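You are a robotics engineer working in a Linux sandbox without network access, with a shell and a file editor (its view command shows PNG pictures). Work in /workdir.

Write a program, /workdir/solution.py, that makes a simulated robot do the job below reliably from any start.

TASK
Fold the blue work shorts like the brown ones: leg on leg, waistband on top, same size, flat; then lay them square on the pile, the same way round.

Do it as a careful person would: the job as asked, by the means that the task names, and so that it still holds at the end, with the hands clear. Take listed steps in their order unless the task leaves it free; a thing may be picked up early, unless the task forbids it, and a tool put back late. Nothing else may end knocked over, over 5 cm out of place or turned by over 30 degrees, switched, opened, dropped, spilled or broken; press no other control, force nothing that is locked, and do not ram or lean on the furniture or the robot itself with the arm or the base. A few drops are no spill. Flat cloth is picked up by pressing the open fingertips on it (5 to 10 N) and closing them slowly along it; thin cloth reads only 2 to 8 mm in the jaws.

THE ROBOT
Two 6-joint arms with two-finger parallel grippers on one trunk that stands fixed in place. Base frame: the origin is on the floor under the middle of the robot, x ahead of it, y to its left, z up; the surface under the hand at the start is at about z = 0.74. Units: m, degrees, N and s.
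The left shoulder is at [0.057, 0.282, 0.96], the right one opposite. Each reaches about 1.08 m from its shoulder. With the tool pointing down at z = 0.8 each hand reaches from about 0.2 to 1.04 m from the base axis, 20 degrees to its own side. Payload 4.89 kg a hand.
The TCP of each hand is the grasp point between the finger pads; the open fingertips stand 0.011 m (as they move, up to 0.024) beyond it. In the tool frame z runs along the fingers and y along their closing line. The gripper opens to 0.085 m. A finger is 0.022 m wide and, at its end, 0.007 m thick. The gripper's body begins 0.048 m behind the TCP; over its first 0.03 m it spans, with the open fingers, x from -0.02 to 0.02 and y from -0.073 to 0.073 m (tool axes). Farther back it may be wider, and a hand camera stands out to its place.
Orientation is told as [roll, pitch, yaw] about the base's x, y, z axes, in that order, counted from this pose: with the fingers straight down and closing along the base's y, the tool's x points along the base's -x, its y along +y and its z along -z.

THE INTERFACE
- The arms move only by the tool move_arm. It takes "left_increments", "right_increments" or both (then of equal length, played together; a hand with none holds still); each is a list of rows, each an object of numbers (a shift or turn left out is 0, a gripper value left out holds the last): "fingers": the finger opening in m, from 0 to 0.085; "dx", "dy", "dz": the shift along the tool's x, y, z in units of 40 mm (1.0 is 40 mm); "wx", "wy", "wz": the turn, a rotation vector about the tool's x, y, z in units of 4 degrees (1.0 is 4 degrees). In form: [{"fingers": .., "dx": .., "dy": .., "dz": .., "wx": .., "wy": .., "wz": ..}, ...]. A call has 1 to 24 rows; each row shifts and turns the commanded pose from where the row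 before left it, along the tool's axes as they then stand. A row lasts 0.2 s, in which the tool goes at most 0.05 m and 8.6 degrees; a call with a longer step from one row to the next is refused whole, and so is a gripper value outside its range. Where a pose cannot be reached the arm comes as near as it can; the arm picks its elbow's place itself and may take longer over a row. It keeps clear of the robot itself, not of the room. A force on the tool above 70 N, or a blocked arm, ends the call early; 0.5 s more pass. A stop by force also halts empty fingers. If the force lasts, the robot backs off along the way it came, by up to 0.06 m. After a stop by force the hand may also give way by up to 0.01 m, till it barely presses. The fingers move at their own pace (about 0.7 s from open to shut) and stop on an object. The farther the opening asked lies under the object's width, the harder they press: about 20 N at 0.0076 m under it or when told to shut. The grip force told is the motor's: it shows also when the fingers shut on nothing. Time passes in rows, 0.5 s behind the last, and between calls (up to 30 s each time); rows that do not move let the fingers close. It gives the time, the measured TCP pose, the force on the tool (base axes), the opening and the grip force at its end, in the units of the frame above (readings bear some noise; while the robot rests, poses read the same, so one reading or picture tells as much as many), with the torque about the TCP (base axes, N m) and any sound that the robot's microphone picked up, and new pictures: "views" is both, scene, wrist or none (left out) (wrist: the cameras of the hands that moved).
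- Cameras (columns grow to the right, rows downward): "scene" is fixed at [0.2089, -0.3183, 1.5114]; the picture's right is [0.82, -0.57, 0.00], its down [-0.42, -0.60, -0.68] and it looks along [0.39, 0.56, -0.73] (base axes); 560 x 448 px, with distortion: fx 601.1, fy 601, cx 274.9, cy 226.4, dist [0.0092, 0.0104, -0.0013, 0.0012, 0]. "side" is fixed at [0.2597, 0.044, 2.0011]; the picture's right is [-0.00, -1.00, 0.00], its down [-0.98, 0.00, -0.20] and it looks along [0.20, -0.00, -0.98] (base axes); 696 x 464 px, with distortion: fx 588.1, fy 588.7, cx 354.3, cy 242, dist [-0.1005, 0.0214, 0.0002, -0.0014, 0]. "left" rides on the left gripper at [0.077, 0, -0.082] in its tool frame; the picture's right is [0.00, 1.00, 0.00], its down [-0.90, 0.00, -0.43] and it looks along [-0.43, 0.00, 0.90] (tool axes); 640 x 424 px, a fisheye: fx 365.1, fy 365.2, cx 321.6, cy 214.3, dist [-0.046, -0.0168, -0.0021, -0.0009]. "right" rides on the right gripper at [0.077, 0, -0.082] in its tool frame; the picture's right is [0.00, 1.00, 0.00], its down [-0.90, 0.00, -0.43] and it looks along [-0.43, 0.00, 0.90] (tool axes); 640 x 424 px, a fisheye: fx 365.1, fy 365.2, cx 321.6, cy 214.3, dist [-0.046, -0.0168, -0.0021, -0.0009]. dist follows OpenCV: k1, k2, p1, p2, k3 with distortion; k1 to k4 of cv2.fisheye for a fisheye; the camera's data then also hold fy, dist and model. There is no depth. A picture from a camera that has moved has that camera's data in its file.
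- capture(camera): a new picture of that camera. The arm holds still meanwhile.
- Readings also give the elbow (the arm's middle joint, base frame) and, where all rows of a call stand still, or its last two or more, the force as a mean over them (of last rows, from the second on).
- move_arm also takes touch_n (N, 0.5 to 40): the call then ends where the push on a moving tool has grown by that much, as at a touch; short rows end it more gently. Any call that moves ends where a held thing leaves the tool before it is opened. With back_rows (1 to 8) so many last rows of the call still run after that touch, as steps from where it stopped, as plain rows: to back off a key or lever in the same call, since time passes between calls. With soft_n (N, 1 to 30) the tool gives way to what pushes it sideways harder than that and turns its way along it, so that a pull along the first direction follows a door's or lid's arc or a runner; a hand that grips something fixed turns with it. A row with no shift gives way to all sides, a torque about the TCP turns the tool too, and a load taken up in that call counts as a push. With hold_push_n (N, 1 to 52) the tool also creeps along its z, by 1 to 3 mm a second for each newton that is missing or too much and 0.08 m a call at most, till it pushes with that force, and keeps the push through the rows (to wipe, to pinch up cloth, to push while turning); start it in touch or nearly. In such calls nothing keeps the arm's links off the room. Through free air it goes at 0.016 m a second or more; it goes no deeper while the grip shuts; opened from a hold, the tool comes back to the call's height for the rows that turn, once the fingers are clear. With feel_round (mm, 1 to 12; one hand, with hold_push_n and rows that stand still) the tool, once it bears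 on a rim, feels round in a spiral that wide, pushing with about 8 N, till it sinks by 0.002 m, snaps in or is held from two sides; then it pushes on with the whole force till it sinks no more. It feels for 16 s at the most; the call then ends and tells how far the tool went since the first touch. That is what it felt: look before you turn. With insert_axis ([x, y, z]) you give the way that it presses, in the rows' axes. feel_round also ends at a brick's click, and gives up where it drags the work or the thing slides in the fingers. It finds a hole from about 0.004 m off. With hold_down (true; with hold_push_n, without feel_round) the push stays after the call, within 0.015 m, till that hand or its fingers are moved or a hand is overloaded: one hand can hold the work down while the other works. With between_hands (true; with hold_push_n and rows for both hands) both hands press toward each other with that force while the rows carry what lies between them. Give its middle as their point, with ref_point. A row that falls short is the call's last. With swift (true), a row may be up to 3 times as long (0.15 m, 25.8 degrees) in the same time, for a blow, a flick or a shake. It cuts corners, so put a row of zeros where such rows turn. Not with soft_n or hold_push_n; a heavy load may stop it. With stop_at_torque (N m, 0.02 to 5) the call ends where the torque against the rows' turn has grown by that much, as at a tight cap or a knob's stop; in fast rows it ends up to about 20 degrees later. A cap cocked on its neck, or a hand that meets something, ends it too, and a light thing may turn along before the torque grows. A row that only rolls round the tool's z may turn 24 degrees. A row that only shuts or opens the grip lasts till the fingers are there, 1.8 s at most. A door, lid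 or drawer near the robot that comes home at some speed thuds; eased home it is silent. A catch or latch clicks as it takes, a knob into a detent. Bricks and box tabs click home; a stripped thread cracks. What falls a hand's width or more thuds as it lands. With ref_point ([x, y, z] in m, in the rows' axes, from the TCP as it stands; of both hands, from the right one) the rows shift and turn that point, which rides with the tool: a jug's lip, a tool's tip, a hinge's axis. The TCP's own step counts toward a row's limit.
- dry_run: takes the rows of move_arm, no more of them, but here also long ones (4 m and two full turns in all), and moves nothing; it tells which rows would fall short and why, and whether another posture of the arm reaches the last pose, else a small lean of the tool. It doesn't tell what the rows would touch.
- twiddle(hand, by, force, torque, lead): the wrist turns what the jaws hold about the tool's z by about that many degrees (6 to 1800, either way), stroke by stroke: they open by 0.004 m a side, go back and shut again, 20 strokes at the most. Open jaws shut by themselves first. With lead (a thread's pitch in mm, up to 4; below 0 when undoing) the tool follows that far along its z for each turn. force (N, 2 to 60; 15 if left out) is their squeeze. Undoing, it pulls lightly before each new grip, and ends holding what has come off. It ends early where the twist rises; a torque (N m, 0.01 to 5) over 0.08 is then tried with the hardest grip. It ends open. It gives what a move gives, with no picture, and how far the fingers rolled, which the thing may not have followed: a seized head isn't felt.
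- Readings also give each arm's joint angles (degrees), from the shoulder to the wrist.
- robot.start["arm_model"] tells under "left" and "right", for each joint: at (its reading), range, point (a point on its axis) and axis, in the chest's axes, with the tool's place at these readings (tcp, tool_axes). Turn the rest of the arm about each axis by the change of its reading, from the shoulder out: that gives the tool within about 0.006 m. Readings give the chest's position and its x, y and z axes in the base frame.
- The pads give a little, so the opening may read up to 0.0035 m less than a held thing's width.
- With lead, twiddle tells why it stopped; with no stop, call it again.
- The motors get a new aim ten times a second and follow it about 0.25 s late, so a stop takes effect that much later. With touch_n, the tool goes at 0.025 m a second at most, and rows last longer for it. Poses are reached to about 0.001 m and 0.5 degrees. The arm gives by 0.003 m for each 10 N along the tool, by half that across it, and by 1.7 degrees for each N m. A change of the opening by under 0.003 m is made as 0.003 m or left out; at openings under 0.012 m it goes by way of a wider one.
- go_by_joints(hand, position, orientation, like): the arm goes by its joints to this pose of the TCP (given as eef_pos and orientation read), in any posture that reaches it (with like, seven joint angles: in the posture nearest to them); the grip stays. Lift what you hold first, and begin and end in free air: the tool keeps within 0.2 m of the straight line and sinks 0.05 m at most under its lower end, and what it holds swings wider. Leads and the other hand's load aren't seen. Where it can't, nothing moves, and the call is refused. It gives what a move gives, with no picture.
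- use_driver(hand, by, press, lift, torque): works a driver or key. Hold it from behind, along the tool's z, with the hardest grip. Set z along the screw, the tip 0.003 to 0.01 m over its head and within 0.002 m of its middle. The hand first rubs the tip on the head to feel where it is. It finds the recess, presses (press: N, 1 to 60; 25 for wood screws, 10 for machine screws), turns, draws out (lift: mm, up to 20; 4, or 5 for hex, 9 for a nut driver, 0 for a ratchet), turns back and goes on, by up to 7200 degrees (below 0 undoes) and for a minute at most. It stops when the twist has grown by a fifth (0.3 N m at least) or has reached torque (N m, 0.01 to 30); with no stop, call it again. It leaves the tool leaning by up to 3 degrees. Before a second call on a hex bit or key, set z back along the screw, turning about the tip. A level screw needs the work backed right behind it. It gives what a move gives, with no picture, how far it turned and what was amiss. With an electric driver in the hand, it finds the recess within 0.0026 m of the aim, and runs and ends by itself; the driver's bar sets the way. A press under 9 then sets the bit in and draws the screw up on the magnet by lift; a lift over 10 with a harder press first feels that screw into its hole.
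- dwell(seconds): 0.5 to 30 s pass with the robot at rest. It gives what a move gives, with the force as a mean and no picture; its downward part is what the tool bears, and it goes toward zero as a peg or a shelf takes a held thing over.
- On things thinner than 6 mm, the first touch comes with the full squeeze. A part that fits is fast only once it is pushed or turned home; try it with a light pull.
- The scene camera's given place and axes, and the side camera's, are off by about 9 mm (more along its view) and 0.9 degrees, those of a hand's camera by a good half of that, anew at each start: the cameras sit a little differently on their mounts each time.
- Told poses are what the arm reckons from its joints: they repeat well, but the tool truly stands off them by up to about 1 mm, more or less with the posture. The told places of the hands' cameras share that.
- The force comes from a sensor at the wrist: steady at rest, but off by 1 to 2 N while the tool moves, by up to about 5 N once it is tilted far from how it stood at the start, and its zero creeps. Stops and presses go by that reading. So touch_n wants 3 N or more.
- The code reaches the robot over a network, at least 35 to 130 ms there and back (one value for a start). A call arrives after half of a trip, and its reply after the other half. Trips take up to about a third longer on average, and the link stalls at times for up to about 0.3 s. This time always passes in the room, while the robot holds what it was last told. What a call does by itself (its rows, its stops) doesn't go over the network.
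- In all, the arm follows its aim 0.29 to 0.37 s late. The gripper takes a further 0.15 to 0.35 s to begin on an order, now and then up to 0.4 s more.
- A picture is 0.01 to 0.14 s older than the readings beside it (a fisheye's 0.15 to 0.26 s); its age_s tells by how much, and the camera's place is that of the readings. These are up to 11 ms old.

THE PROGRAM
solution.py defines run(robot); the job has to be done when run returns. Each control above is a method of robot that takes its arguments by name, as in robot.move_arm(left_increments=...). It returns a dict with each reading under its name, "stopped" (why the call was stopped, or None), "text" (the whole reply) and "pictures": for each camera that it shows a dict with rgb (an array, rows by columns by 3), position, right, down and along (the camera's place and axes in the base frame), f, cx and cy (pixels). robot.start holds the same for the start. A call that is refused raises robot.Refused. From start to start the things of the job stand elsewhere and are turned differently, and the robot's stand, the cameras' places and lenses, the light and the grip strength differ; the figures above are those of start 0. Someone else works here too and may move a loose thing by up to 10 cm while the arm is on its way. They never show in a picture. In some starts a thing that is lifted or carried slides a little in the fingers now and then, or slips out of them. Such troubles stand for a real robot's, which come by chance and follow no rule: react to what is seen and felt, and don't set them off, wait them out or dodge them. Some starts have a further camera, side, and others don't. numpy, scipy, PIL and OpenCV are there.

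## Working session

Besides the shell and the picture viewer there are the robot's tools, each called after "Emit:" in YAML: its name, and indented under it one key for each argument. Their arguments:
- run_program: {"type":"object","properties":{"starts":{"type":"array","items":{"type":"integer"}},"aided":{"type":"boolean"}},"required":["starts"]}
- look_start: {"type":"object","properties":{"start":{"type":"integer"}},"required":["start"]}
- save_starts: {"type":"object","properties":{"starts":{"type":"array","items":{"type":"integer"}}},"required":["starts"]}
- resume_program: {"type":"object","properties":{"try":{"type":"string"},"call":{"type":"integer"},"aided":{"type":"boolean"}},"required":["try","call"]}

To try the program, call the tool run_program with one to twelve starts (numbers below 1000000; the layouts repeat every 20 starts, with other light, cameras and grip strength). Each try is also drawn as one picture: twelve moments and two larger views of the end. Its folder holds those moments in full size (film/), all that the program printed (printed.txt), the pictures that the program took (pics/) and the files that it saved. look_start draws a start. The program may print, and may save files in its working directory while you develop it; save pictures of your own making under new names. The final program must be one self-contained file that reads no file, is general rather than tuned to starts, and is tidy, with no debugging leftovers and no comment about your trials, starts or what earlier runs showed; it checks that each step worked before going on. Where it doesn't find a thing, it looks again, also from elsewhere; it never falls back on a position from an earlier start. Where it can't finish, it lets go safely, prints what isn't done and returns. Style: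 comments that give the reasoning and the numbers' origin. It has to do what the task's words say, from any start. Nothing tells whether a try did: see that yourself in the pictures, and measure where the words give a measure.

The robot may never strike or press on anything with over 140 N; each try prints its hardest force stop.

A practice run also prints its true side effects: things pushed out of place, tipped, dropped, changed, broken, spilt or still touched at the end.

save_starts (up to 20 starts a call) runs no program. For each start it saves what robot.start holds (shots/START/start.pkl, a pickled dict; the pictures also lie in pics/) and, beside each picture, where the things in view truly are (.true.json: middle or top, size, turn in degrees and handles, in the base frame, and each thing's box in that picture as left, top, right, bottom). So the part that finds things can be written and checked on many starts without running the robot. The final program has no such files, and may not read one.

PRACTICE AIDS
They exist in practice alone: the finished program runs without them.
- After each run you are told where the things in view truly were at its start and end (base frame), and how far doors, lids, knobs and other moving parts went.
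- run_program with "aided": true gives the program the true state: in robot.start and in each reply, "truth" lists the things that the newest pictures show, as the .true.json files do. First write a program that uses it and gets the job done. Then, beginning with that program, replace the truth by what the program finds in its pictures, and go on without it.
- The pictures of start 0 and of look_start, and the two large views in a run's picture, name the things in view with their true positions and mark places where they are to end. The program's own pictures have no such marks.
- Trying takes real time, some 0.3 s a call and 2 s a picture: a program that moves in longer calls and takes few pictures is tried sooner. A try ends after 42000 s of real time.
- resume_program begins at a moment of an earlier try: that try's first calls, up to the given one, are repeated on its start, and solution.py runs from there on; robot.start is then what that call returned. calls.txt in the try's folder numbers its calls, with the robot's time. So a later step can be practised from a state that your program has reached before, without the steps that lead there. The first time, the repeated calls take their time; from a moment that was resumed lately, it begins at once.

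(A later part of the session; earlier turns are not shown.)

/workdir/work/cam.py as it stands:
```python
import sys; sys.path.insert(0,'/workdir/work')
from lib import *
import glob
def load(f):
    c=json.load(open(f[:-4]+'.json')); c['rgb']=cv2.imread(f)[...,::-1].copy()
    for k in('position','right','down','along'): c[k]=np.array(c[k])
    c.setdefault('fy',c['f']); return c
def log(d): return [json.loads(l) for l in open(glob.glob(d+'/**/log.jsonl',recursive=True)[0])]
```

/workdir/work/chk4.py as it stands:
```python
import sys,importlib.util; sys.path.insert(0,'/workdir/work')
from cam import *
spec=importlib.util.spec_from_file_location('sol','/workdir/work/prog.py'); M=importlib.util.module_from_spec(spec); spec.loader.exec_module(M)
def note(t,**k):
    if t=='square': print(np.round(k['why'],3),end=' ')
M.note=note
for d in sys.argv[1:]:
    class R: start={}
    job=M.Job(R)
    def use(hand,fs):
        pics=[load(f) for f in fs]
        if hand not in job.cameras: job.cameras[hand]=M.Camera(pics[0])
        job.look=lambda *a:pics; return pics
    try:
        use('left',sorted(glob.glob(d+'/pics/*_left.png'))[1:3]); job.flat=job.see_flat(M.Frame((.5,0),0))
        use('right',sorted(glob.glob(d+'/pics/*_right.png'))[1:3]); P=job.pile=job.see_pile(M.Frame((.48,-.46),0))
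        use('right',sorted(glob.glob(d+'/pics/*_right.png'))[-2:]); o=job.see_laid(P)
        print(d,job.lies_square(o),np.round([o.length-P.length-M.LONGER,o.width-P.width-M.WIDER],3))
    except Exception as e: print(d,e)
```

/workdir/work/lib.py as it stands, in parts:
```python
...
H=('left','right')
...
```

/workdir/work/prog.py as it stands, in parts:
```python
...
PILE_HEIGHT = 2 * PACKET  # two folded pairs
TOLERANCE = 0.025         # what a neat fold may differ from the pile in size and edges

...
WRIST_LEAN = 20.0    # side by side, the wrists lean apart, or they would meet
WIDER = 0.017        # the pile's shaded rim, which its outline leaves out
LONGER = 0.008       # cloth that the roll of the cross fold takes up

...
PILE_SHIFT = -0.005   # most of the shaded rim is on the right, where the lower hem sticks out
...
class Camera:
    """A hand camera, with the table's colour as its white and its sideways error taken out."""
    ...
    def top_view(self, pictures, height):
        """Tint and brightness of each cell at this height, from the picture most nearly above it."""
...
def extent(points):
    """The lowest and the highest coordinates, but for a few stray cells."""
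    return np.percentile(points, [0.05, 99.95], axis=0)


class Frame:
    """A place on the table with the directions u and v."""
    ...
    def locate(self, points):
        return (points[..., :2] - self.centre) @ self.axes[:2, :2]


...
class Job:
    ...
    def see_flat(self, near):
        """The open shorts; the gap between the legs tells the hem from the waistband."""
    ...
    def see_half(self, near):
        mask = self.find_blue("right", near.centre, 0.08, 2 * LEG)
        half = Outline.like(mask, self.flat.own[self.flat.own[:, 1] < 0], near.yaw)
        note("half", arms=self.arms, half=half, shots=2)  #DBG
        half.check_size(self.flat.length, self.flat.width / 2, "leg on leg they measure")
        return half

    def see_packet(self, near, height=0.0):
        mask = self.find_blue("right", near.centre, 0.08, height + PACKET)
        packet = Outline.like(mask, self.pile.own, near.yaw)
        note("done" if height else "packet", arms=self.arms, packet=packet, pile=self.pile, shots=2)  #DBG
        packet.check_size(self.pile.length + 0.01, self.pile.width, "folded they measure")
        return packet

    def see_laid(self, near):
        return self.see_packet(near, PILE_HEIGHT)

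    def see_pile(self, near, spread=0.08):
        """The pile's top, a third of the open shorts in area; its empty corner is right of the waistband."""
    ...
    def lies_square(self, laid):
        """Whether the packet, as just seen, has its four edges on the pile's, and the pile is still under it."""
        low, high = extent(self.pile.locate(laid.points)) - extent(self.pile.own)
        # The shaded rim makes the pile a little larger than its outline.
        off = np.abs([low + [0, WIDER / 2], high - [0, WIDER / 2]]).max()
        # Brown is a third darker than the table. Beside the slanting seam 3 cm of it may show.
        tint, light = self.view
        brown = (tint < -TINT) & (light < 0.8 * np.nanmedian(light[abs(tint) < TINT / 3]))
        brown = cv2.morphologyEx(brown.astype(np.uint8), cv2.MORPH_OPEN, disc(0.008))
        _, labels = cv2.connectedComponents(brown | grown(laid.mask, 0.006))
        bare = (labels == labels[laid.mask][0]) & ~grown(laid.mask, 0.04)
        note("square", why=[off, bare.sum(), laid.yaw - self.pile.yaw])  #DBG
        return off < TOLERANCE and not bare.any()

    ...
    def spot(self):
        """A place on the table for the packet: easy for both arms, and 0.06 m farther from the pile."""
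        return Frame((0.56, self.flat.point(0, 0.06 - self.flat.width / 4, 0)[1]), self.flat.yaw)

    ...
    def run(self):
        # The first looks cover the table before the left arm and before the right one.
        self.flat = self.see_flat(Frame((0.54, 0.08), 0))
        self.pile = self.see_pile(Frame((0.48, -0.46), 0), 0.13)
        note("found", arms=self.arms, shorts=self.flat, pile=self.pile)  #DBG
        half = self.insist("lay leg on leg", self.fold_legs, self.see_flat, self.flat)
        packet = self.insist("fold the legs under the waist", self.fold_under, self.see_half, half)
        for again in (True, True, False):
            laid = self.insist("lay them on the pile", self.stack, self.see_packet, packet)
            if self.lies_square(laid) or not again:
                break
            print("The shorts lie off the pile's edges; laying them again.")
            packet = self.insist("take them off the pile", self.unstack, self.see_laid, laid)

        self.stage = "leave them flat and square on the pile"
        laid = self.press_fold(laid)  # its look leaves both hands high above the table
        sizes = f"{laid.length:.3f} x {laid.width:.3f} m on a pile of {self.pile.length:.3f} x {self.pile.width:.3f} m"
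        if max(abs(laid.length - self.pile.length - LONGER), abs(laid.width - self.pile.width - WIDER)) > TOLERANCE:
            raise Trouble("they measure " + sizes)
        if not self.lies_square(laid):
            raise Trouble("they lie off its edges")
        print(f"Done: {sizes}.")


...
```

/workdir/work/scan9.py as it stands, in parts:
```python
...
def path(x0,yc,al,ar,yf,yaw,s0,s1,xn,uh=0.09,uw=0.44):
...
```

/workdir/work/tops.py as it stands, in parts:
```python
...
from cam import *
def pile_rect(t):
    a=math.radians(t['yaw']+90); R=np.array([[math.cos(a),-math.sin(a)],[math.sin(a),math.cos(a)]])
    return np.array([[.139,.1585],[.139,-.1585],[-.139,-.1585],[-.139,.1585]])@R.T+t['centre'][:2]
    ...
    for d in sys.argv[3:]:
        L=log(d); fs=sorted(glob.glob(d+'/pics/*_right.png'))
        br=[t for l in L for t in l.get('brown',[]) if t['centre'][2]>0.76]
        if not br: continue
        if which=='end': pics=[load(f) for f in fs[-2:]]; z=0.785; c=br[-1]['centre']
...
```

View /workdir/work/t.png

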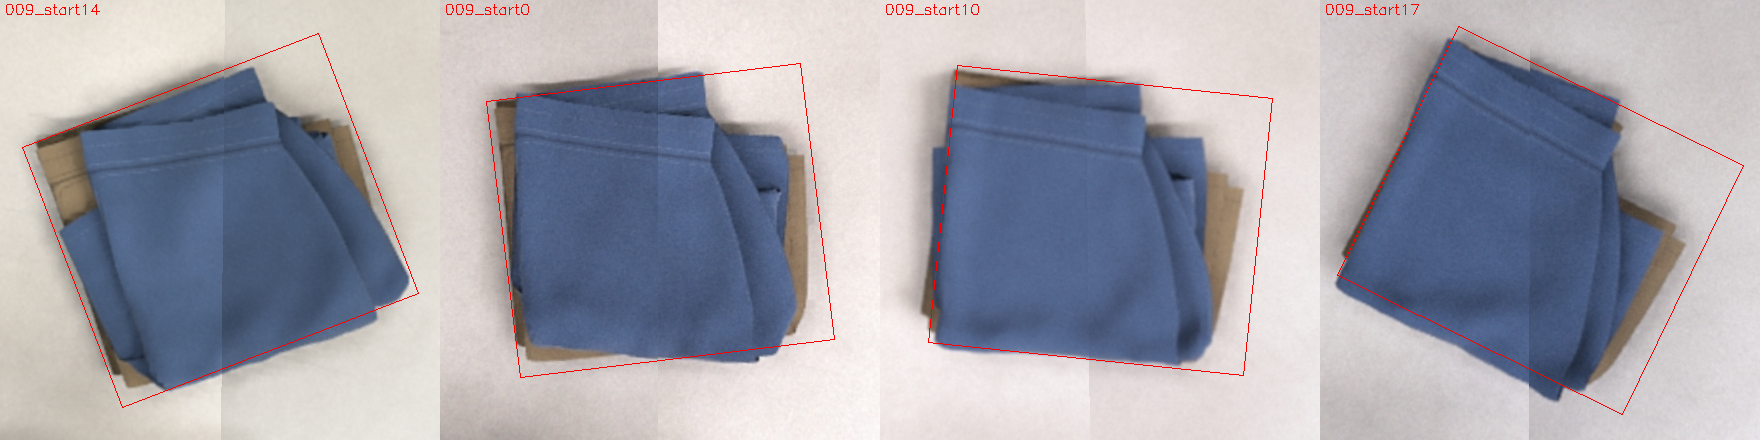

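```bash
cd /workdir; python3 - <<'EOF'
s=open('work/prog.py').read()
def rep(a,b):
    global s
    assert s.count(a)==1,(s.count(a),a)
    s=s.replace(a,b)
rep("WIDER = 0.017        # the pile's shaded rim, which its outline leaves out\n","WIDER = 0.020        # the pile's rim, and 5 mm by which the hanging legs close up\n")
rep("TOLERANCE = 0.025 ","PILE_RIM = 0.015          # the shaded sides, which the pile's outline leaves out of its width\nTOLERANCE = 0.025 ")
rep('''        low, high = extent(self.pile.locate(laid.points)) - extent(self.pile.own)
        # The shaded rim makes the pile a little larger than its outline.
        off = np.abs([low + [0, WIDER / 2], high - [0, WIDER / 2]]).max()
''','''        edges = extent(self.pile.own) + [[0, PILE_SHIFT - PILE_RIM / 2], [0, PILE_SHIFT + PILE_RIM / 2]]
        off = abs(extent(self.pile.locate(laid.points)) - edges).max()
''')
rep('''        sizes = f"{laid.length:.3f} x {laid.width:.3f} m on a pile of {self.pile.length:.3f} x {self.pile.width:.3f} m"
        if max(abs(laid.length - self.pile.length - LONGER), abs(laid.width - self.pile.width - WIDER)) > TOLERANCE:
''','''        length, width = self.pile.length + LONGER, self.pile.width + PILE_RIM
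        sizes = f"{laid.length:.3f} x {laid.width:.3f} m on a pile of {length:.3f} x {width:.3f} m"
        if max(abs(laid.length - length), abs(laid.width - width)) > TOLERANCE:
''')
open('work/prog.py','w').write(s)
EOF
python3 work/chk4.py runs/010_*
cat > work/final.sh <<'EOF'
cd /workdir; grep -v '#DBG' work/prog.py | python3 -c "import sys; open('solution.py','w').write(sys.stdin.read().rstrip()+'\n')"
EOF
sh work/final.sh; sed -i 's/M.LOG=f.log{k}.jsonl./M.LOG=f"log{k}.jsonl"/' work/fake.py; python3 work/fake.py 0 4 9; awk 'length>112{print FILENAME": "FNR": "length}' solution.py; python3 -m pyflakes solution.py; wc solution.py
```

```text
[0.016 0.    4.5  ] runs/010_start100 True [ 0.002 -0.017]
[0.006 0.    4.25 ] runs/010_start101 True [ 0.    -0.008]
[0.006 0.    1.75 ] runs/010_start102 True [ 0.006 -0.013]
[0.009 0.    4.   ] runs/010_start103 True [ 0.002 -0.008]
[0.014 0.    2.5  ] runs/010_start109 True [-0.004 -0.023]
[0.016 0.    2.75 ] runs/010_start110 True [-0.005 -0.009]
[0.011 0.    3.   ] runs/010_start111 True [-0.004 -0.011]
[0.011 0.    1.25 ] runs/010_start112 True [ 0.003 -0.019]
[0.007 0.    2.75 ] runs/010_start113 True [ 0.007 -0.013]
[0.012 0.    2.   ] runs/010_start114 True [ 0.003 -0.018]
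[0.017 0.    1.75 ] runs/010_start117 True [ 0.007 -0.022]
[0.007 0.    1.5  ] runs/010_start118 True [ 0.003 -0.002]
Done: 0.286 x 0.318 m on a pile of 0.289 x 0.331 m.
0 calls 64 sim 149 cpu 7 room [(0.054, 15), (0.059, 16), (0.064, 13), (0.069, 14)] pile [ 0.454 -0.467  7.   ] end (array([ 0.458, -0.474]), 6.3)
Done: 0.289 x 0.321 m on a pile of 0.289 x 0.331 m.
4 calls 64 sim 150 cpu 7 room [(0.055, 15), (0.056, 45), (0.056, 46), (0.06, 13)] pile [ 0.394 -0.526 -6.   ] end (array([ 0.4  , -0.534]), -6.7)
Done: 0.282 x 0.317 m on a pile of 0.288 x 0.331 m.
9 calls 64 sim 149 cpu 7 room [(0.048, 12), (0.048, 16), (0.05, 15), (0.054, 13)] pile [ 0.475 -0.475  7.   ] end (array([ 0.483, -0.482]), 5.7)
solution.py: 552: 113
solution.py: 698: 113
  852  5815 43431 solution.py
python3.13: No module named pyflakes
```

Emit:
run_program:
  starts: [200,201,202,204,205,206,207,208,209,215,216,219]
  aided: false

```text
start 200: the program ran to its end; ended at 167 s after 64 calls; force stops 0; side effects: none; picture: runs/013_start200/film.png
truly, at the start (base frame, m): blue work shorts middle [0.488, 0.03, 0.743], its own corners (two of the hem, then the upper outer ends) [[0.25, -0.287, 0.746], [0.25, 0.347, 0.746], [0.73, 0.229, 0.746], [0.729, -0.165, 0.75]], the middle of its top edge [0.73, 0.03, 0.743], 100% lying open; folded brown shorts middle [0.454, -0.467, 0.764], turned -83.0 degrees; folded brown shorts middle [0.459, -0.46, 0.748], turned -85.0 degrees
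truly, at the end (base frame, m): blue work shorts middle [0.441, -0.45, 0.781], its own corners (two of the hem, then the upper outer ends) [[0.547, -0.613, 0.766], [0.513, -0.605, 0.773], [0.592, -0.473, 0.805], [0.593, -0.493, 0.78]], the middle of its top edge [0.571, -0.303, 0.781], 31% lying open; folded brown shorts middle [0.454, -0.467, 0.764], turned -83.0 degrees; folded brown shorts middle [0.459, -0.46, 0.748], turned -85.0 degrees
Done: 0.274 x 0.301 m on a pile of 0.271 x 0.316 m.

start 201: the program ran to its end; ended at 176 s after 64 calls; force stops 0; side effects: none; picture: runs/013_start201/film.png
truly, at the start (base frame, m): blue work shorts middle [0.538, 0.03, 0.743], its own corners (two of the hem, then the upper outer ends) [[0.3, -0.287, 0.746], [0.3, 0.347, 0.746], [0.78, 0.229, 0.746], [0.779, -0.165, 0.75]], the middle of its top edge [0.78, 0.03, 0.743], 100% lying open; folded brown shorts middle [0.462, -0.52, 0.764], turned -69.0 degrees; folded brown shorts middle [0.466, -0.512, 0.748], turned -72.0 degrees
truly, at the end (base frame, m): blue work shorts middle [0.444, -0.506, 0.781], its own corners (two of the hem, then the upper outer ends) [[0.571, -0.658, 0.774], [0.563, -0.654, 0.773], [0.589, -0.482, 0.813], [0.604, -0.49, 0.779]], the middle of its top edge [0.532, -0.327, 0.789], 31% lying open; folded brown shorts middle [0.462, -0.52, 0.764], turned -69.0 degrees; folded brown shorts middle [0.466, -0.512, 0.748], turned -72.0 degrees
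Done: 0.272 x 0.319 m on a pile of 0.273 x 0.316 m.

start 202: the program ran to its end; ended at 165 s after 63 calls; force stops 0; side effects: none; picture: runs/013_start202/film.png
truly, at the start (base frame, m): blue work shorts middle [0.488, 0.03, 0.743], its own corners (two of the hem, then the upper outer ends) [[0.25, -0.287, 0.746], [0.25, 0.347, 0.746], [0.73, 0.229, 0.746], [0.729, -0.165, 0.75]], the middle of its top edge [0.73, 0.03, 0.743], 100% lying open; folded brown shorts middle [0.437, -0.531, 0.764], turned -109.0 degrees; folded brown shorts middle [0.445, -0.527, 0.748], turned -112.0 degrees
truly, at the end (base frame, m): blue work shorts middle [0.427, -0.511, 0.781], its own corners (two of the hem, then the upper outer ends) [[0.432, -0.699, 0.777], [0.407, -0.692, 0.77], [0.567, -0.598, 0.805], [0.566, -0.61, 0.777]], the middle of its top edge [0.62, -0.432, 0.787], 32% lying open; folded brown shorts middle [0.437, -0.531, 0.764], turned -109.0 degrees; folded brown shorts middle [0.445, -0.527, 0.748], turned -112.0 degrees
Done: 0.293 x 0.315 m on a pile of 0.279 x 0.318 m.

start 204: the program ran to its end; ended at 179 s after 64 calls; force stops 0; side effects: none; picture: runs/013_start204/film.png
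truly, at the start (base frame, m): blue work shorts middle [0.488, 0.03, 0.743], its own corners (two of the hem, then the upper outer ends) [[0.25, -0.287, 0.746], [0.25, 0.347, 0.746], [0.73, 0.229, 0.746], [0.729, -0.165, 0.75]], the middle of its top edge [0.73, 0.03, 0.743], 100% lying open
truly, at the end (base frame, m): blue work shorts middle [0.383, -0.502, 0.782], its own corners (two of the hem, then the upper outer ends) [[0.446, -0.693, 0.777], [0.425, -0.689, 0.781], [0.524, -0.557, 0.805], [0.52, -0.57, 0.78]], the middle of its top edge [0.539, -0.384, 0.783], 30% lying open; folded brown shorts middle [0.394, -0.526, 0.764], turned -96.0 degrees; folded brown shorts middle [0.4, -0.521, 0.748], turned -99.0 degrees
Done: 0.267 x 0.314 m on a pile of 0.268 x 0.313 m.

start 205: the program ran to its end; ended at 173 s after 64 calls; force stops 0; side effects: none; picture: runs/013_start205/film.png
truly, at the start (base frame, m): blue work shorts middle [0.488, 0.03, 0.743], its own corners (two of the hem, then the upper outer ends) [[0.25, -0.287, 0.746], [0.25, 0.347, 0.746], [0.73, 0.229, 0.746], [0.729, -0.165, 0.75]], the middle of its top edge [0.73, 0.03, 0.743], 100% lying open; folded brown shorts middle [0.434, -0.5, 0.764], turned -95.0 degrees; folded brown shorts middle [0.44, -0.494, 0.748], turned -98.0 degrees
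truly, at the end (base frame, m): blue work shorts middle [0.42, -0.475, 0.781], its own corners (two of the hem, then the upper outer ends) [[0.479, -0.652, 0.787], [0.46, -0.646, 0.774], [0.563, -0.552, 0.792], [0.572, -0.526, 0.777]], the middle of its top edge [0.58, -0.362, 0.791], 32% lying open; folded brown shorts middle [0.434, -0.5, 0.764], turned -95.0 degrees; folded brown shorts middle [0.44, -0.494, 0.748], turned -98.0 degrees
Done: 0.285 x 0.317 m on a pile of 0.281 x 0.321 m.

start 206: the program ran to its end; ended at 170 s after 65 calls; force stops 0; side effects: none; picture: runs/013_start206/film.png
truly, at the start (base frame, m): blue work shorts middle [0.488, 0.08, 0.743], its own corners (two of the hem, then the upper outer ends) [[0.25, -0.237, 0.746], [0.25, 0.397, 0.746], [0.73, 0.279, 0.746], [0.729, -0.115, 0.75]], the middle of its top edge [0.73, 0.08, 0.743], 100% lying open; folded brown shorts middle [0.453, -0.476, 0.764], turned -84.0 degrees; folded brown shorts middle [0.457, -0.469, 0.748], turned -86.0 degrees
truly, at the end (base frame, m): blue work shorts middle [0.443, -0.452, 0.781], its own corners (two of the hem, then the upper outer ends) [[0.538, -0.632, 0.776], [0.522, -0.632, 0.772], [0.584, -0.483, 0.803], [0.584, -0.495, 0.781]], the middle of its top edge [0.57, -0.307, 0.783], 30% lying open; folded brown shorts middle [0.453, -0.476, 0.764], turned -84.0 degrees; folded brown shorts middle [0.457, -0.469, 0.748], turned -86.0 degrees
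Done: 0.265 x 0.317 m on a pile of 0.268 x 0.314 m.

start 207: the program ran to its end; ended at 178 s after 64 calls; force stops 0; side effects: none; picture: runs/013_start207/film.png
truly, at the start (base frame, m): blue work shorts middle [0.488, 0.03, 0.743], its own corners (two of the hem, then the upper outer ends) [[0.25, -0.287, 0.746], [0.25, 0.347, 0.746], [0.73, 0.229, 0.746], [0.729, -0.165, 0.75]], the middle of its top edge [0.73, 0.03, 0.743], 100% lying open
truly, at the end (base frame, m): blue work shorts middle [0.413, -0.503, 0.781], its own corners (two of the hem, then the upper outer ends) [[0.53, -0.661, 0.775], [0.482, -0.669, 0.773], [0.566, -0.516, 0.808], [0.575, -0.529, 0.778]], the middle of its top edge [0.544, -0.347, 0.787], 32% lying open; folded brown shorts middle [0.432, -0.518, 0.764], turned -79.0 degrees; folded brown shorts middle [0.437, -0.511, 0.748], turned -82.0 degrees
Done: 0.289 x 0.304 m on a pile of 0.272 x 0.316 m.

start 208: the program ran to its end; ended at 180 s after 64 calls; force stops 0; side effects: none; picture: runs/013_start208/film.png
truly, at the start (base frame, m): blue work shorts middle [0.488, 0.03, 0.743], its own corners (two of the hem, then the upper outer ends) [[0.25, -0.287, 0.746], [0.25, 0.347, 0.746], [0.73, 0.229, 0.746], [0.729, -0.165, 0.75]], the middle of its top edge [0.73, 0.03, 0.743], 100% lying open; folded brown shorts middle [0.476, -0.487, 0.764], turned -87.0 degrees; folded brown shorts middle [0.481, -0.481, 0.748], turned -90.0 degrees
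truly, at the end (base frame, m): blue work shorts middle [0.473, -0.464, 0.782], its own corners (two of the hem, then the upper outer ends) [[0.573, -0.63, 0.778], [0.547, -0.635, 0.758], [0.612, -0.513, 0.805], [0.61, -0.504, 0.779]], the middle of its top edge [0.604, -0.328, 0.788], 30% lying open; folded brown shorts middle [0.476, -0.487, 0.764], turned -87.0 degrees; folded brown shorts middle [0.481, -0.481, 0.748], turned -90.0 degrees
Done: 0.270 x 0.309 m on a pile of 0.269 x 0.314 m.

start 209: the program ran to its end; ended at 175 s after 64 calls; force stops 0; side effects: none; picture: runs/013_start209/film.png
truly, at the start (base frame, m): blue work shorts middle [0.588, 0.03, 0.743], its own corners (two of the hem, then the upper outer ends) [[0.35, -0.287, 0.746], [0.35, 0.347, 0.746], [0.83, 0.229, 0.746], [0.829, -0.165, 0.75]], the middle of its top edge [0.83, 0.03, 0.743], 100% lying open; folded brown shorts middle [0.475, -0.475, 0.764], turned -83.0 degrees; folded brown shorts middle [0.48, -0.468, 0.748], turned -86.0 degrees
truly, at the end (base frame, m): blue work shorts middle [0.456, -0.458, 0.781], its own corners (two of the hem, then the upper outer ends) [[0.56, -0.621, 0.768], [0.502, -0.62, 0.773], [0.607, -0.482, 0.803], [0.61, -0.497, 0.78]], the middle of its top edge [0.589, -0.309, 0.783], 31% lying open; folded brown shorts middle [0.475, -0.475, 0.764], turned -83.0 degrees; folded brown shorts middle [0.48, -0.468, 0.748], turned -86.0 degrees
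Done: 0.292 x 0.304 m on a pile of 0.276 x 0.319 m.

start 215: the program ran to its end; ended at 174 s after 64 calls; force stops 0; side effects: none; picture: runs/013_start215/film.png
truly, at the start (base frame, m): blue work shorts middle [0.538, 0.03, 0.743], its own corners (two of the hem, then the upper outer ends) [[0.3, -0.287, 0.746], [0.3, 0.347, 0.746], [0.78, 0.229, 0.746], [0.779, -0.165, 0.75]], the middle of its top edge [0.78, 0.03, 0.743], 100% lying open; folded brown shorts middle [0.508, -0.5, 0.764], turned -86.0 degrees; folded brown shorts middle [0.513, -0.493, 0.748], turned -89.0 degrees
truly, at the end (base frame, m): blue work shorts middle [0.495, -0.483, 0.781], its own corners (two of the hem, then the upper outer ends) [[0.592, -0.652, 0.761], [0.56, -0.651, 0.773], [0.645, -0.533, 0.8], [0.645, -0.536, 0.779]], the middle of its top edge [0.641, -0.348, 0.783], 31% lying open; folded brown shorts middle [0.508, -0.5, 0.764], turned -86.0 degrees; folded brown shorts middle [0.513, -0.493, 0.748], turned -89.0 degrees
Done: 0.276 x 0.299 m on a pile of 0.269 x 0.315 m.

start 216: the program ran to its end; ended at 201 s after 70 calls; force stops 0; side effects: none; picture: runs/013_start216/film.png
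truly, at the start (base frame, m): blue work shorts middle [0.588, 0.08, 0.743], its own corners (two of the hem, then the upper outer ends) [[0.35, -0.237, 0.746], [0.35, 0.397, 0.746], [0.83, 0.279, 0.746], [0.829, -0.115, 0.75]], the middle of its top edge [0.83, 0.08, 0.743], 100% lying open; folded brown shorts middle [0.502, -0.443, 0.764], turned -84.0 degrees; folded brown shorts middle [0.507, -0.437, 0.748], turned -87.0 degrees
truly, at the end (base frame, m): blue work shorts middle [0.488, -0.426, 0.781], its own corners (two of the hem, then the upper outer ends) [[0.586, -0.594, 0.774], [0.563, -0.595, 0.773], [0.639, -0.461, 0.801], [0.64, -0.466, 0.779]], the middle of its top edge [0.624, -0.282, 0.787], 31% lying open; folded brown shorts middle [0.502, -0.443, 0.764], turned -84.0 degrees; folded brown shorts middle [0.507, -0.437, 0.748], turned -87.0 degrees
Trying again to lay leg on leg: the shorts have been moved.
Done: 0.282 x 0.306 m on a pile of 0.278 x 0.320 m.

start 219: the program ran to its end; ended at 177 s after 64 calls; force stops 0; side effects: none; picture: runs/013_start219/film.png
truly, at the start (base frame, m): blue work shorts middle [0.538, 0.03, 0.743], its own corners (two of the hem, then the upper outer ends) [[0.3, -0.287, 0.746], [0.3, 0.347, 0.746], [0.78, 0.229, 0.746], [0.779, -0.165, 0.75]], the middle of its top edge [0.78, 0.03, 0.743], 100% lying open; folded brown shorts middle [0.531, -0.528, 0.764], turned -72.0 degrees; folded brown shorts middle [0.534, -0.521, 0.748], turned -74.0 degrees
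truly, at the end (base frame, m): blue work shorts middle [0.512, -0.512, 0.781], its own corners (two of the hem, then the upper outer ends) [[0.633, -0.659, 0.78], [0.619, -0.671, 0.779], [0.666, -0.52, 0.804], [0.67, -0.498, 0.777]], the middle of its top edge [0.614, -0.347, 0.792], 31% lying open; folded brown shorts middle [0.531, -0.528, 0.764], turned -72.0 degrees; folded brown shorts middle [0.534, -0.521, 0.748], turned -74.0 degrees
Done: 0.277 x 0.318 m on a pile of 0.272 x 0.314 m.
```

```bash
cd /workdir; cp solution.py work/sol_013.py; cp work/prog.py work/prog_013.py; python3 - <<'EOF'
s=open('work/tops.py').read()
s=s.replace("""        L=log(d); fs=""","""        fs=""").replace("""        br=[t for l in L for t in l.get('brown',[]) if t['centre'][2]>0.76]
""","""        k=int(d.split('start')[-1])%20; br=[dict(centre=PILES[k][:2],yaw=PILES[k][2])]
""").replace("def pile_rect","""PILES={0:(.454,-.467,-83),1:(.462,-.52,-69),2:(.437,-.531,-109),3:(.489,-.42,-96),4:(.394,-.526,-96),5:(.434,-.5,-95),6:(.453,-.476,-84),7:(.432,-.518,-79),8:(.476,-.487,-87),9:(.475,-.475,-83),10:(.569,-.447,-96),11:None,12:(.543,-.44,-70),13:(.509,-.503,-97),14:(.454,-.526,-69),15:(.508,-.5,-86),16:(.502,-.443,-84),17:(.557,-.496,-116),18:(.425,-.378,-96),19:(.531,-.528,-72)}
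def pile_rect""")
import json
L=[json.loads(l) for l in open('runs/010_start111/log.jsonl')]
b=[t for m in L for t in m.get('brown',[]) if t['centre'][2]>.76][-1]
s=s.replace("11:None",f"11:({b['centre'][0]},{b['centre'][1]},{b['yaw']})")
open('work/tops.py','w').write(s)
EOF
python3 work/tops.py work/t.png end runs/013_*; cat runs/013_start216/calls.txt | head -20; ls runs/013_start216/pics
```

```text
1 1.9 s move_arm
2 4.8 s move_arm
3 7.5 s move_arm
4 10.0 s move_arm
5 13.5 s move_arm
6 15.8 s move_arm
7 20.1 s move_arm
8 23.7 s move_arm
9 27.0 s move_arm
10 28.3 s move_arm
11 32.1 s move_arm
12 35.0 s move_arm
13 37.8 s move_arm
14 43.6 s move_arm
15 48.7 s move_arm
16 50.1 s move_arm
17 57.8 s move_arm
18 63.0 s move_arm
19 66.2 s move_arm
20 68.0 s move_arm
000_left.json
000_left.png
000_right.json
000_right.png
000_scene.json
000_scene.png
000_side.json
000_side.png
002_left.json
002_left.png
003_left.json
003_left.png
006_right.json
006_right.png
008_right.json
008_right.png
009_left.json
009_left.png
011_right.json
011_right.png
012_right.json
012_right.png
017_left.json
017_left.png
018_left.json
018_left.png
020_left.json
020_left.png
022_right.json
022_right.png
039_right.json
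039_right.png
041_right.json
041_right.png
056_right.json
056_right.png
057_right.json
057_right.png
059_right.json
059_right.png
061_right.json
061_right.png
076_right.json
076_right.png
077_right.json
077_right.png
094_right.json
094_right.png
095_right.json
095_right.png
```

View /workdir/work/t.png

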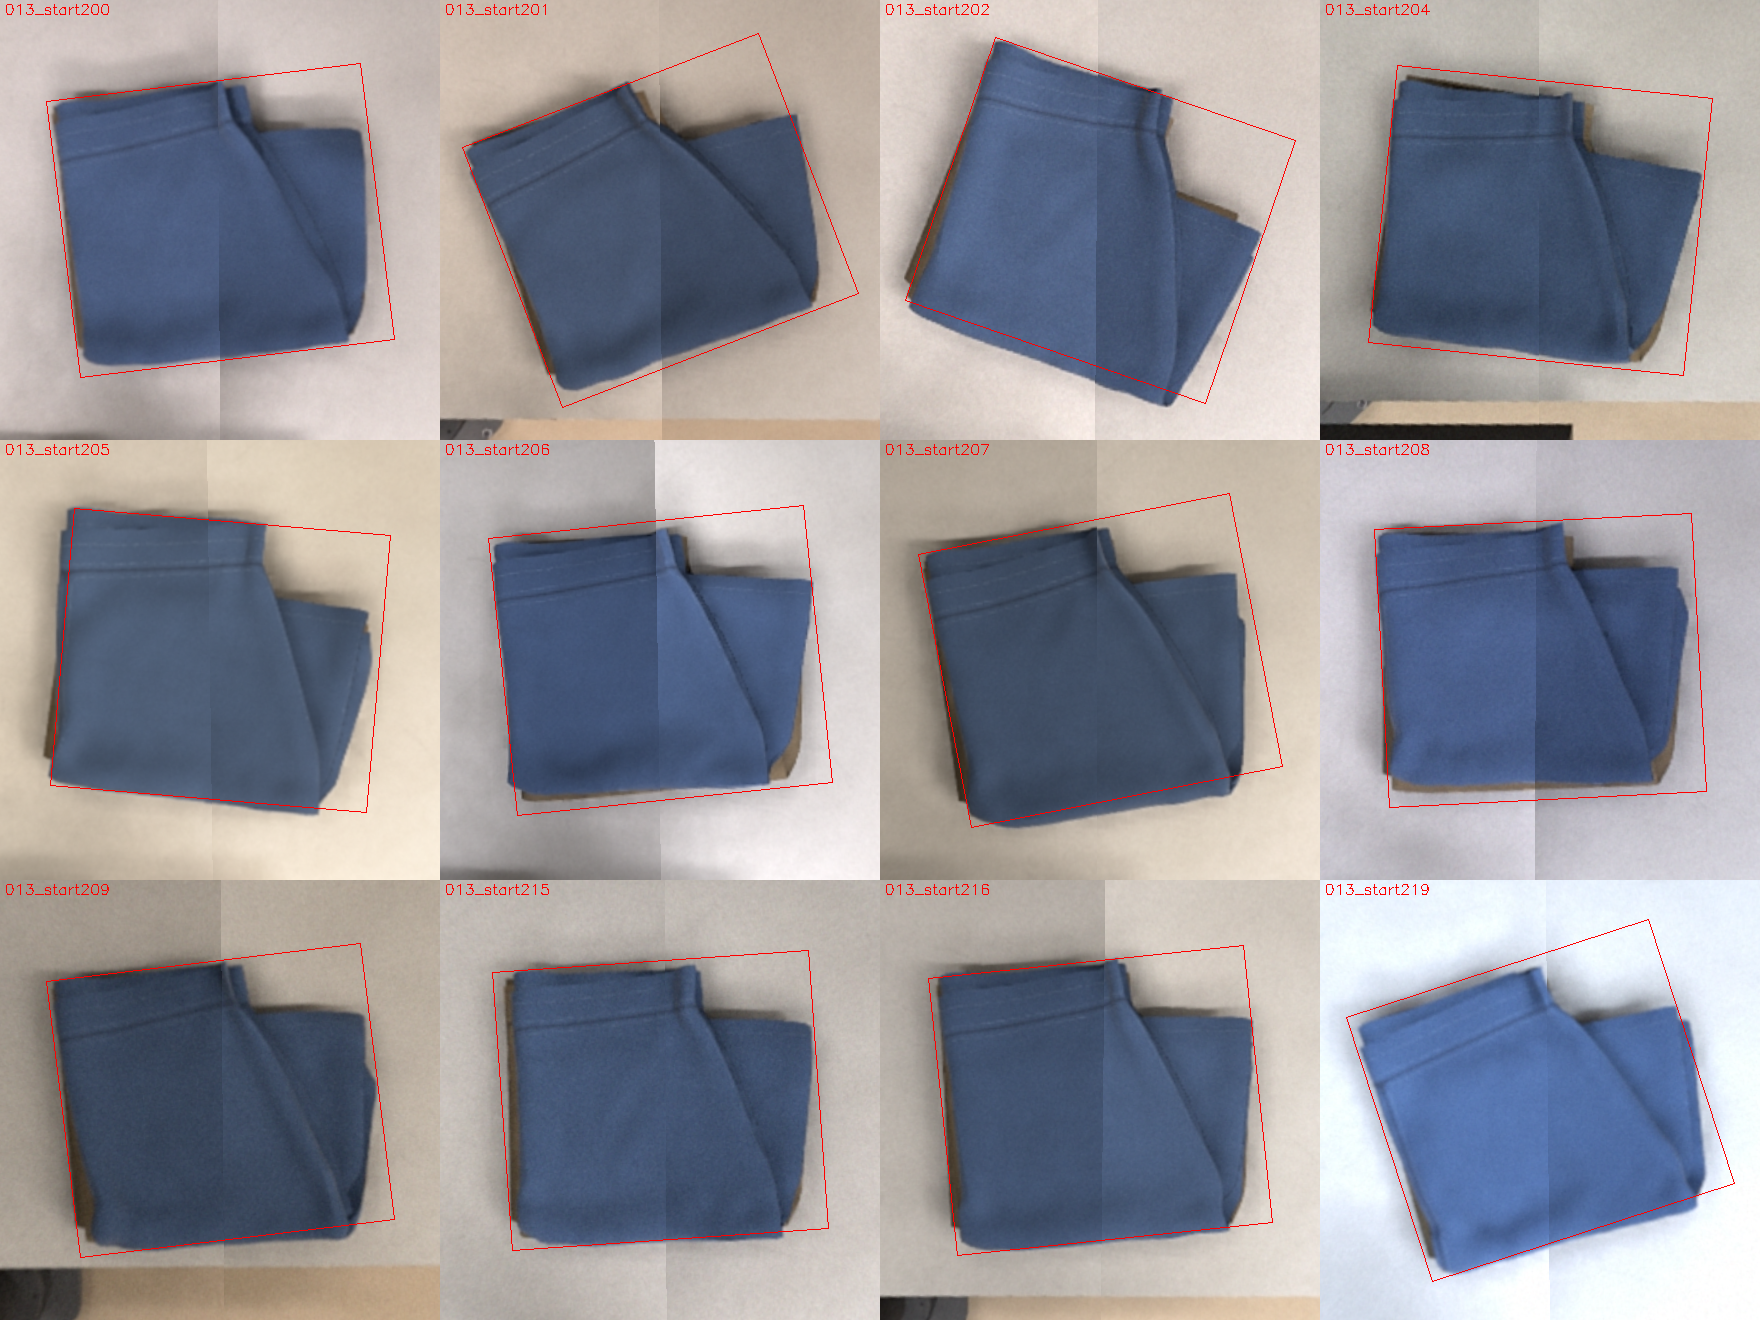

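View /workdir/runs/013_start209/film.png

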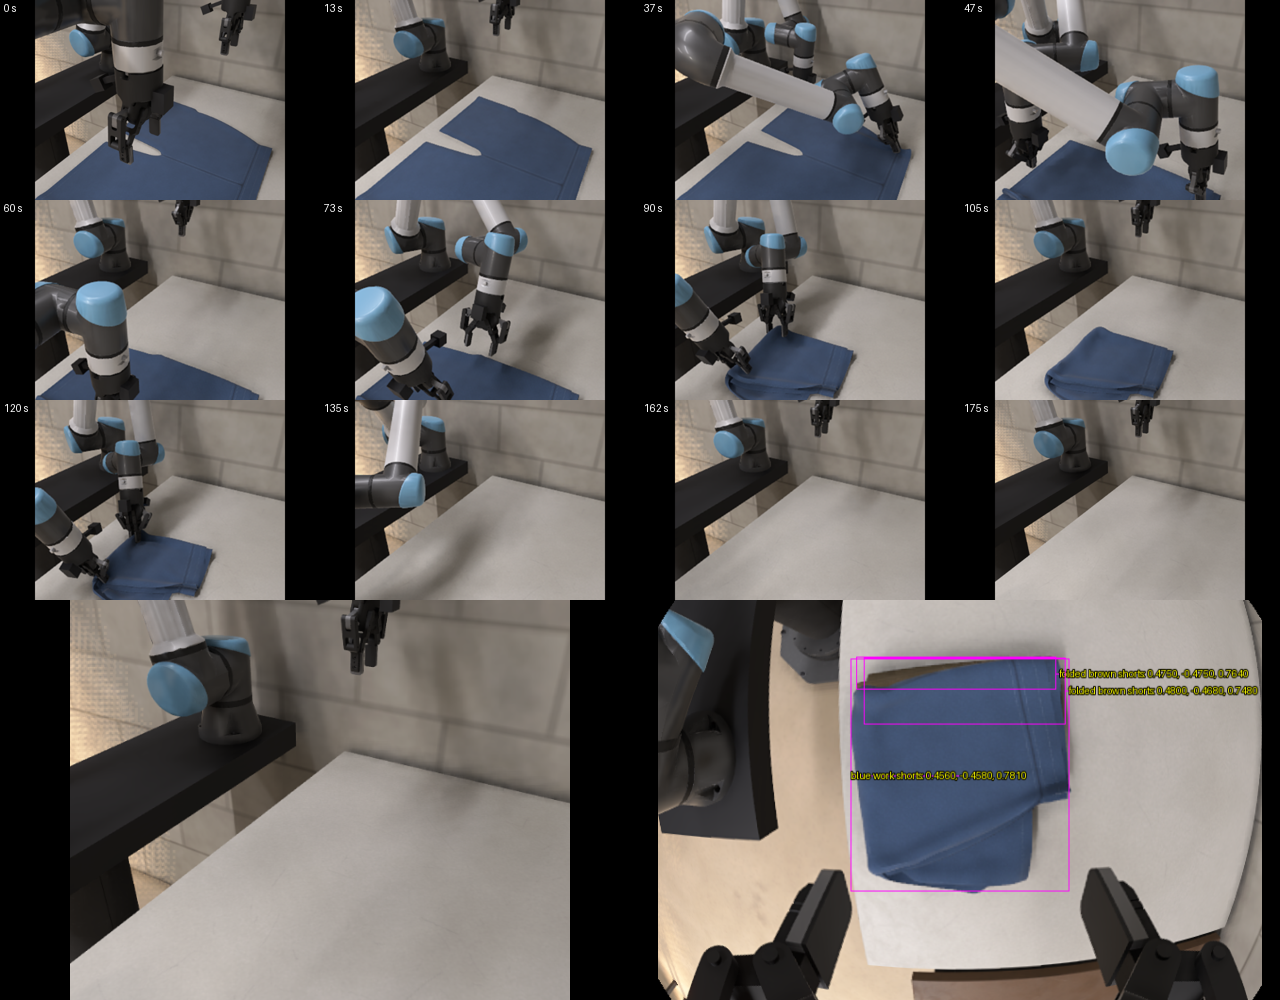

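```bash
cd /workdir; cat > work/chk5.py <<'EOF'
import sys,importlib.util; sys.path.insert(0,'/workdir/work')
from cam import *
spec=importlib.util.spec_from_file_location('sol','/workdir/work/prog.py'); M=importlib.util.module_from_spec(spec); spec.loader.exec_module(M)
M.note=lambda *a,**k:None
d='runs/013_start216'
class R: start={}
job=M.Job(R)
def use(hand,fs):
    pics=[load(d+f'/pics/{f:03d}_{hand}.png') for f in fs]
    if hand not in job.cameras: job.cameras[hand]=M.Camera(pics[0])
    job.look=lambda *a:pics; return pics
use('right',[6,8])
ims=[]
for fs,hs in(([2,3],[('left',9),('right',11),('right',12)]),([17,18],[('left',20),('right',22),('right',22)])):
    use('left',fs); o=job.see_flat(M.Frame((.5,0),0)); print(o.centre,o.yaw,o.length,o.width,job.cameras['left'].shift,job.cameras['right'].shift)
    row=[]
    for h,n in hs:
        p=load(d+f'/pics/{n:03d}_{h}.png'); tint,_=job.cameras[h].top_view([p],0.744)
        im=np.zeros(tint.shape+(3,),np.uint8); im[...,0]=255*(tint>M.TINT); im[...,2]=160*o.mask; im[...,1]=80*~np.isnan(tint)
        row.append(im[::-1,::-1][:,100:700]); 
    ims.append(np.hstack(row))
cv2.imwrite('work/t.png',np.vstack(ims))
EOF
python3 work/chk5.py
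```

```text
[0.5882 0.081 ] 0.25 0.48413942709364693 0.6340594596346316 -0.002533552451383175 0.001746096959737066
[0.5881 0.0809] 0.25 0.4833440249264454 0.6340684916848511 -0.002533552451383175 0.001746096959737066
```

View /workdir/work/t.png

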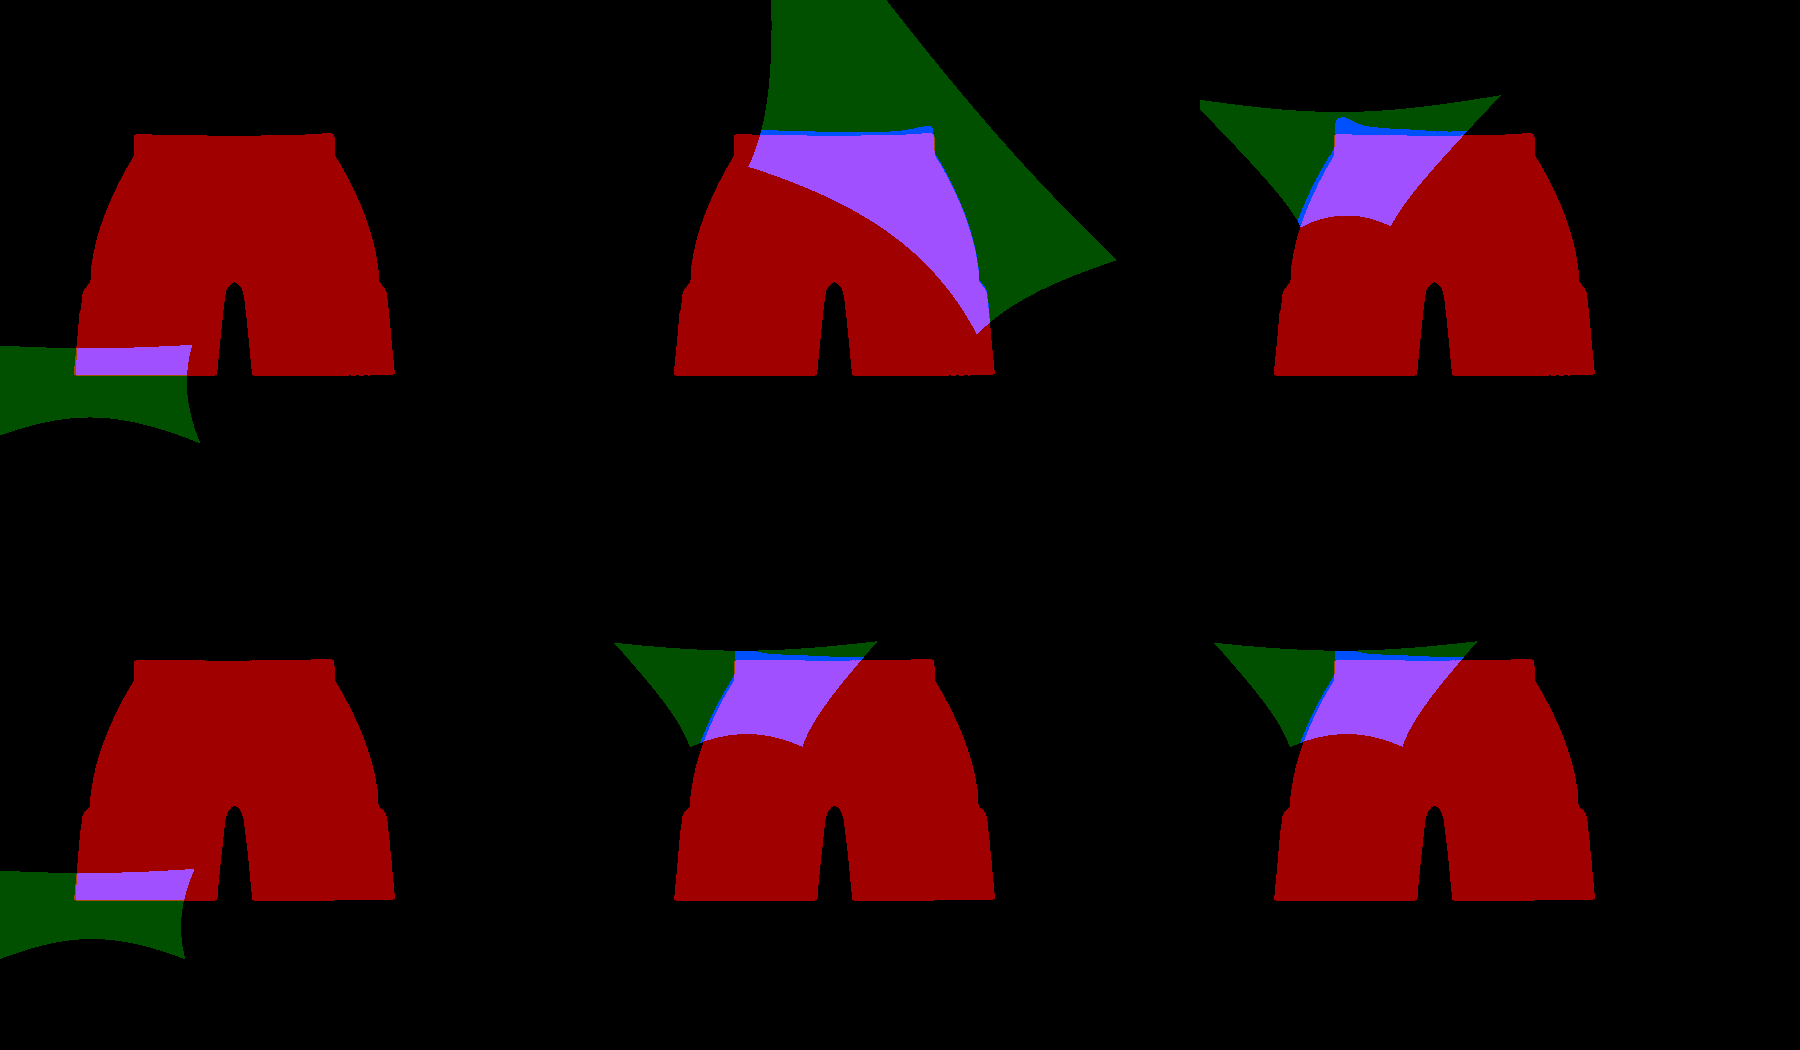

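```bash
cd /workdir; cat > work/chk6.py <<'EOF'
"""replays the looks of unaided runs"""
import sys,importlib.util; sys.path.insert(0,'/workdir/work')
from cam import *
from tops import PILES
spec=importlib.util.spec_from_file_location('sol','/workdir/work/prog.py'); M=importlib.util.module_from_spec(spec); spec.loader.exec_module(M)
M.note=lambda *a,**k:None
np.set_printoptions(precision=3,suppress=True,linewidth=200)
mm=lambda a:str(np.round(np.array(a)*1000).astype(int).ravel()).replace('  ',' ')
for d in sys.argv[1:]:
    class R: start={}
    job=M.Job(R); k=int(d.split('start')[-1])%20; T=M.Frame(PILES[k][:2],PILES[k][2]+90)
    def use(hand,fs):
        pics=[load(f) for f in fs]
        if hand not in job.cameras: job.cameras[hand]=M.Camera(pics[0])
        job.look=lambda *a:pics; return pics
    Rr=sorted(glob.glob(d+'/pics/*_right.png'))
    try:
        use('left',sorted(glob.glob(d+'/pics/*_left.png'))[1:3]); F=job.flat=job.see_flat(M.Frame((.5,0),0))
        use('right',Rr[1:3]); P0=job.pile=job.see_pile(M.Frame((.48,-.46),0))
        use('right',Rr[-10:-8]); H=job.see_half(F)
        use('right',Rr[-8:-6]); K=job.see_packet(job.spot())
        use('right',Rr[-6:-4]); P=job.pile=job.see_pile(P0)
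        use('right',Rr[-4:-2]); A=job.see_laid(P)
        use('right',Rr[-2:]); B=job.see_laid(P)
        e=lambda o:mm(M.extent(P.locate(o.points))-M.extent(P.own))
        print(d[-3:],'flat',mm([F.length]),'pile',mm([P0.length,P0.width,P.length,P.width]),'err',mm(T.locate(P.centre)),round(P.yaw-T.yaw,1),'half',mm([H.length,H.width]),'pkt',mm([K.length,K.width]),round(K.yaw-F.yaw,1),'laid',mm([A.length,A.width]),e(A),'end',mm([B.length,B.width]),e(B),round(B.yaw-P.yaw,1))
    except Exception as e: print(d,e)
EOF
python3 work/chk6.py runs/013_*
```

```text
200 flat [482] pile [264 305 263 301] err [-1 4] 0.0 half [476 310] pkt [279 305] 2.2 laid [273 301] [-3 -3 6 -3] end [274 301] [-4 -3 6 -3] 0.8
201 flat [478] pile [266 306 265 301] err [-2 5] -1.0 half [477 310] pkt [275 318] 1.0 laid [272 318] [ 0 -14  7  4] end [272 319] [ -1 -14  6  5] 0.8
202 flat [482] pile [272 303 271 303] err [-6 10] -1.0 half [487 316] pkt [297 315] -1.5 laid [291 313] [ -6 -10 14 -2] end [292 314] [ -8 -11 14 -1] -0.2
204 flat [478] pile [259 303 260 298] err [2 5] -0.2 half [468 306] pkt [266 311] 4.0 laid [265 312] [ 0 -8 -2 4] end [266 314] [-1 -8 -2 4] 2.5
205 flat [484] pile [273 305 273 306] err [-2 9] -0.2 half [491 319] pkt [287 316] 2.0 laid [284 317] [-8 -5 4 6] end [285 316] [-8 -5 4 6] 0.5
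206 flat [482] pile [261 304 260 299] err [-2 5] -0.5 half [475 310] pkt [268 313] 4.5 laid [265 318] [ 2 -11  3  5] end [266 318] [ 1 -11  4  6] 0.8
207 flat [478] pile [264 302 264 300] err [-1 8] -0.8 half [478 311] pkt [292 305] 1.5 laid [287 303] [-13 -6 11 -3] end [289 302] [-14 -5 11 -3] 0.2
208 flat [482] pile [260 304 260 299] err [-1 7] -1.2 half [474 316] pkt [264 305] 3.8 laid [266 307] [ 8 -4 5 3] end [269 307] [ 8 -4 5 3] 3.8
209 flat [480] pile [269 305 268 304] err [-1 3] -0.2 half [484 312] pkt [292 305] 5.8 laid [293 304] [-15 -5  4 -2] end [292 304] [-16 -4  2 -2] 1.5
215 flat [478] pile [261 303 261 300] err [-2 1] -1.0 half [474 305] pkt [279 301] 3.0 laid [275 296] [-6 -4 10 -6] end [276 299] [-6 -5 10 -4] -0.8
216 flat [484] pile [269 305 270 304] err [-2 2] -1.2 half [489 315] pkt [287 310] 2.0 laid [282 306] [-4 -5 7 -3] end [282 306] [-4 -5 7 -3] 0.8
219 flat [482] pile [264 302 264 299] err [-7 -1] -0.5 half [479 317] pkt [276 315] 2.0 laid [277 316] [ -6 -13  7  4] end [277 317] [ -7 -13  7  5] 0.0
```

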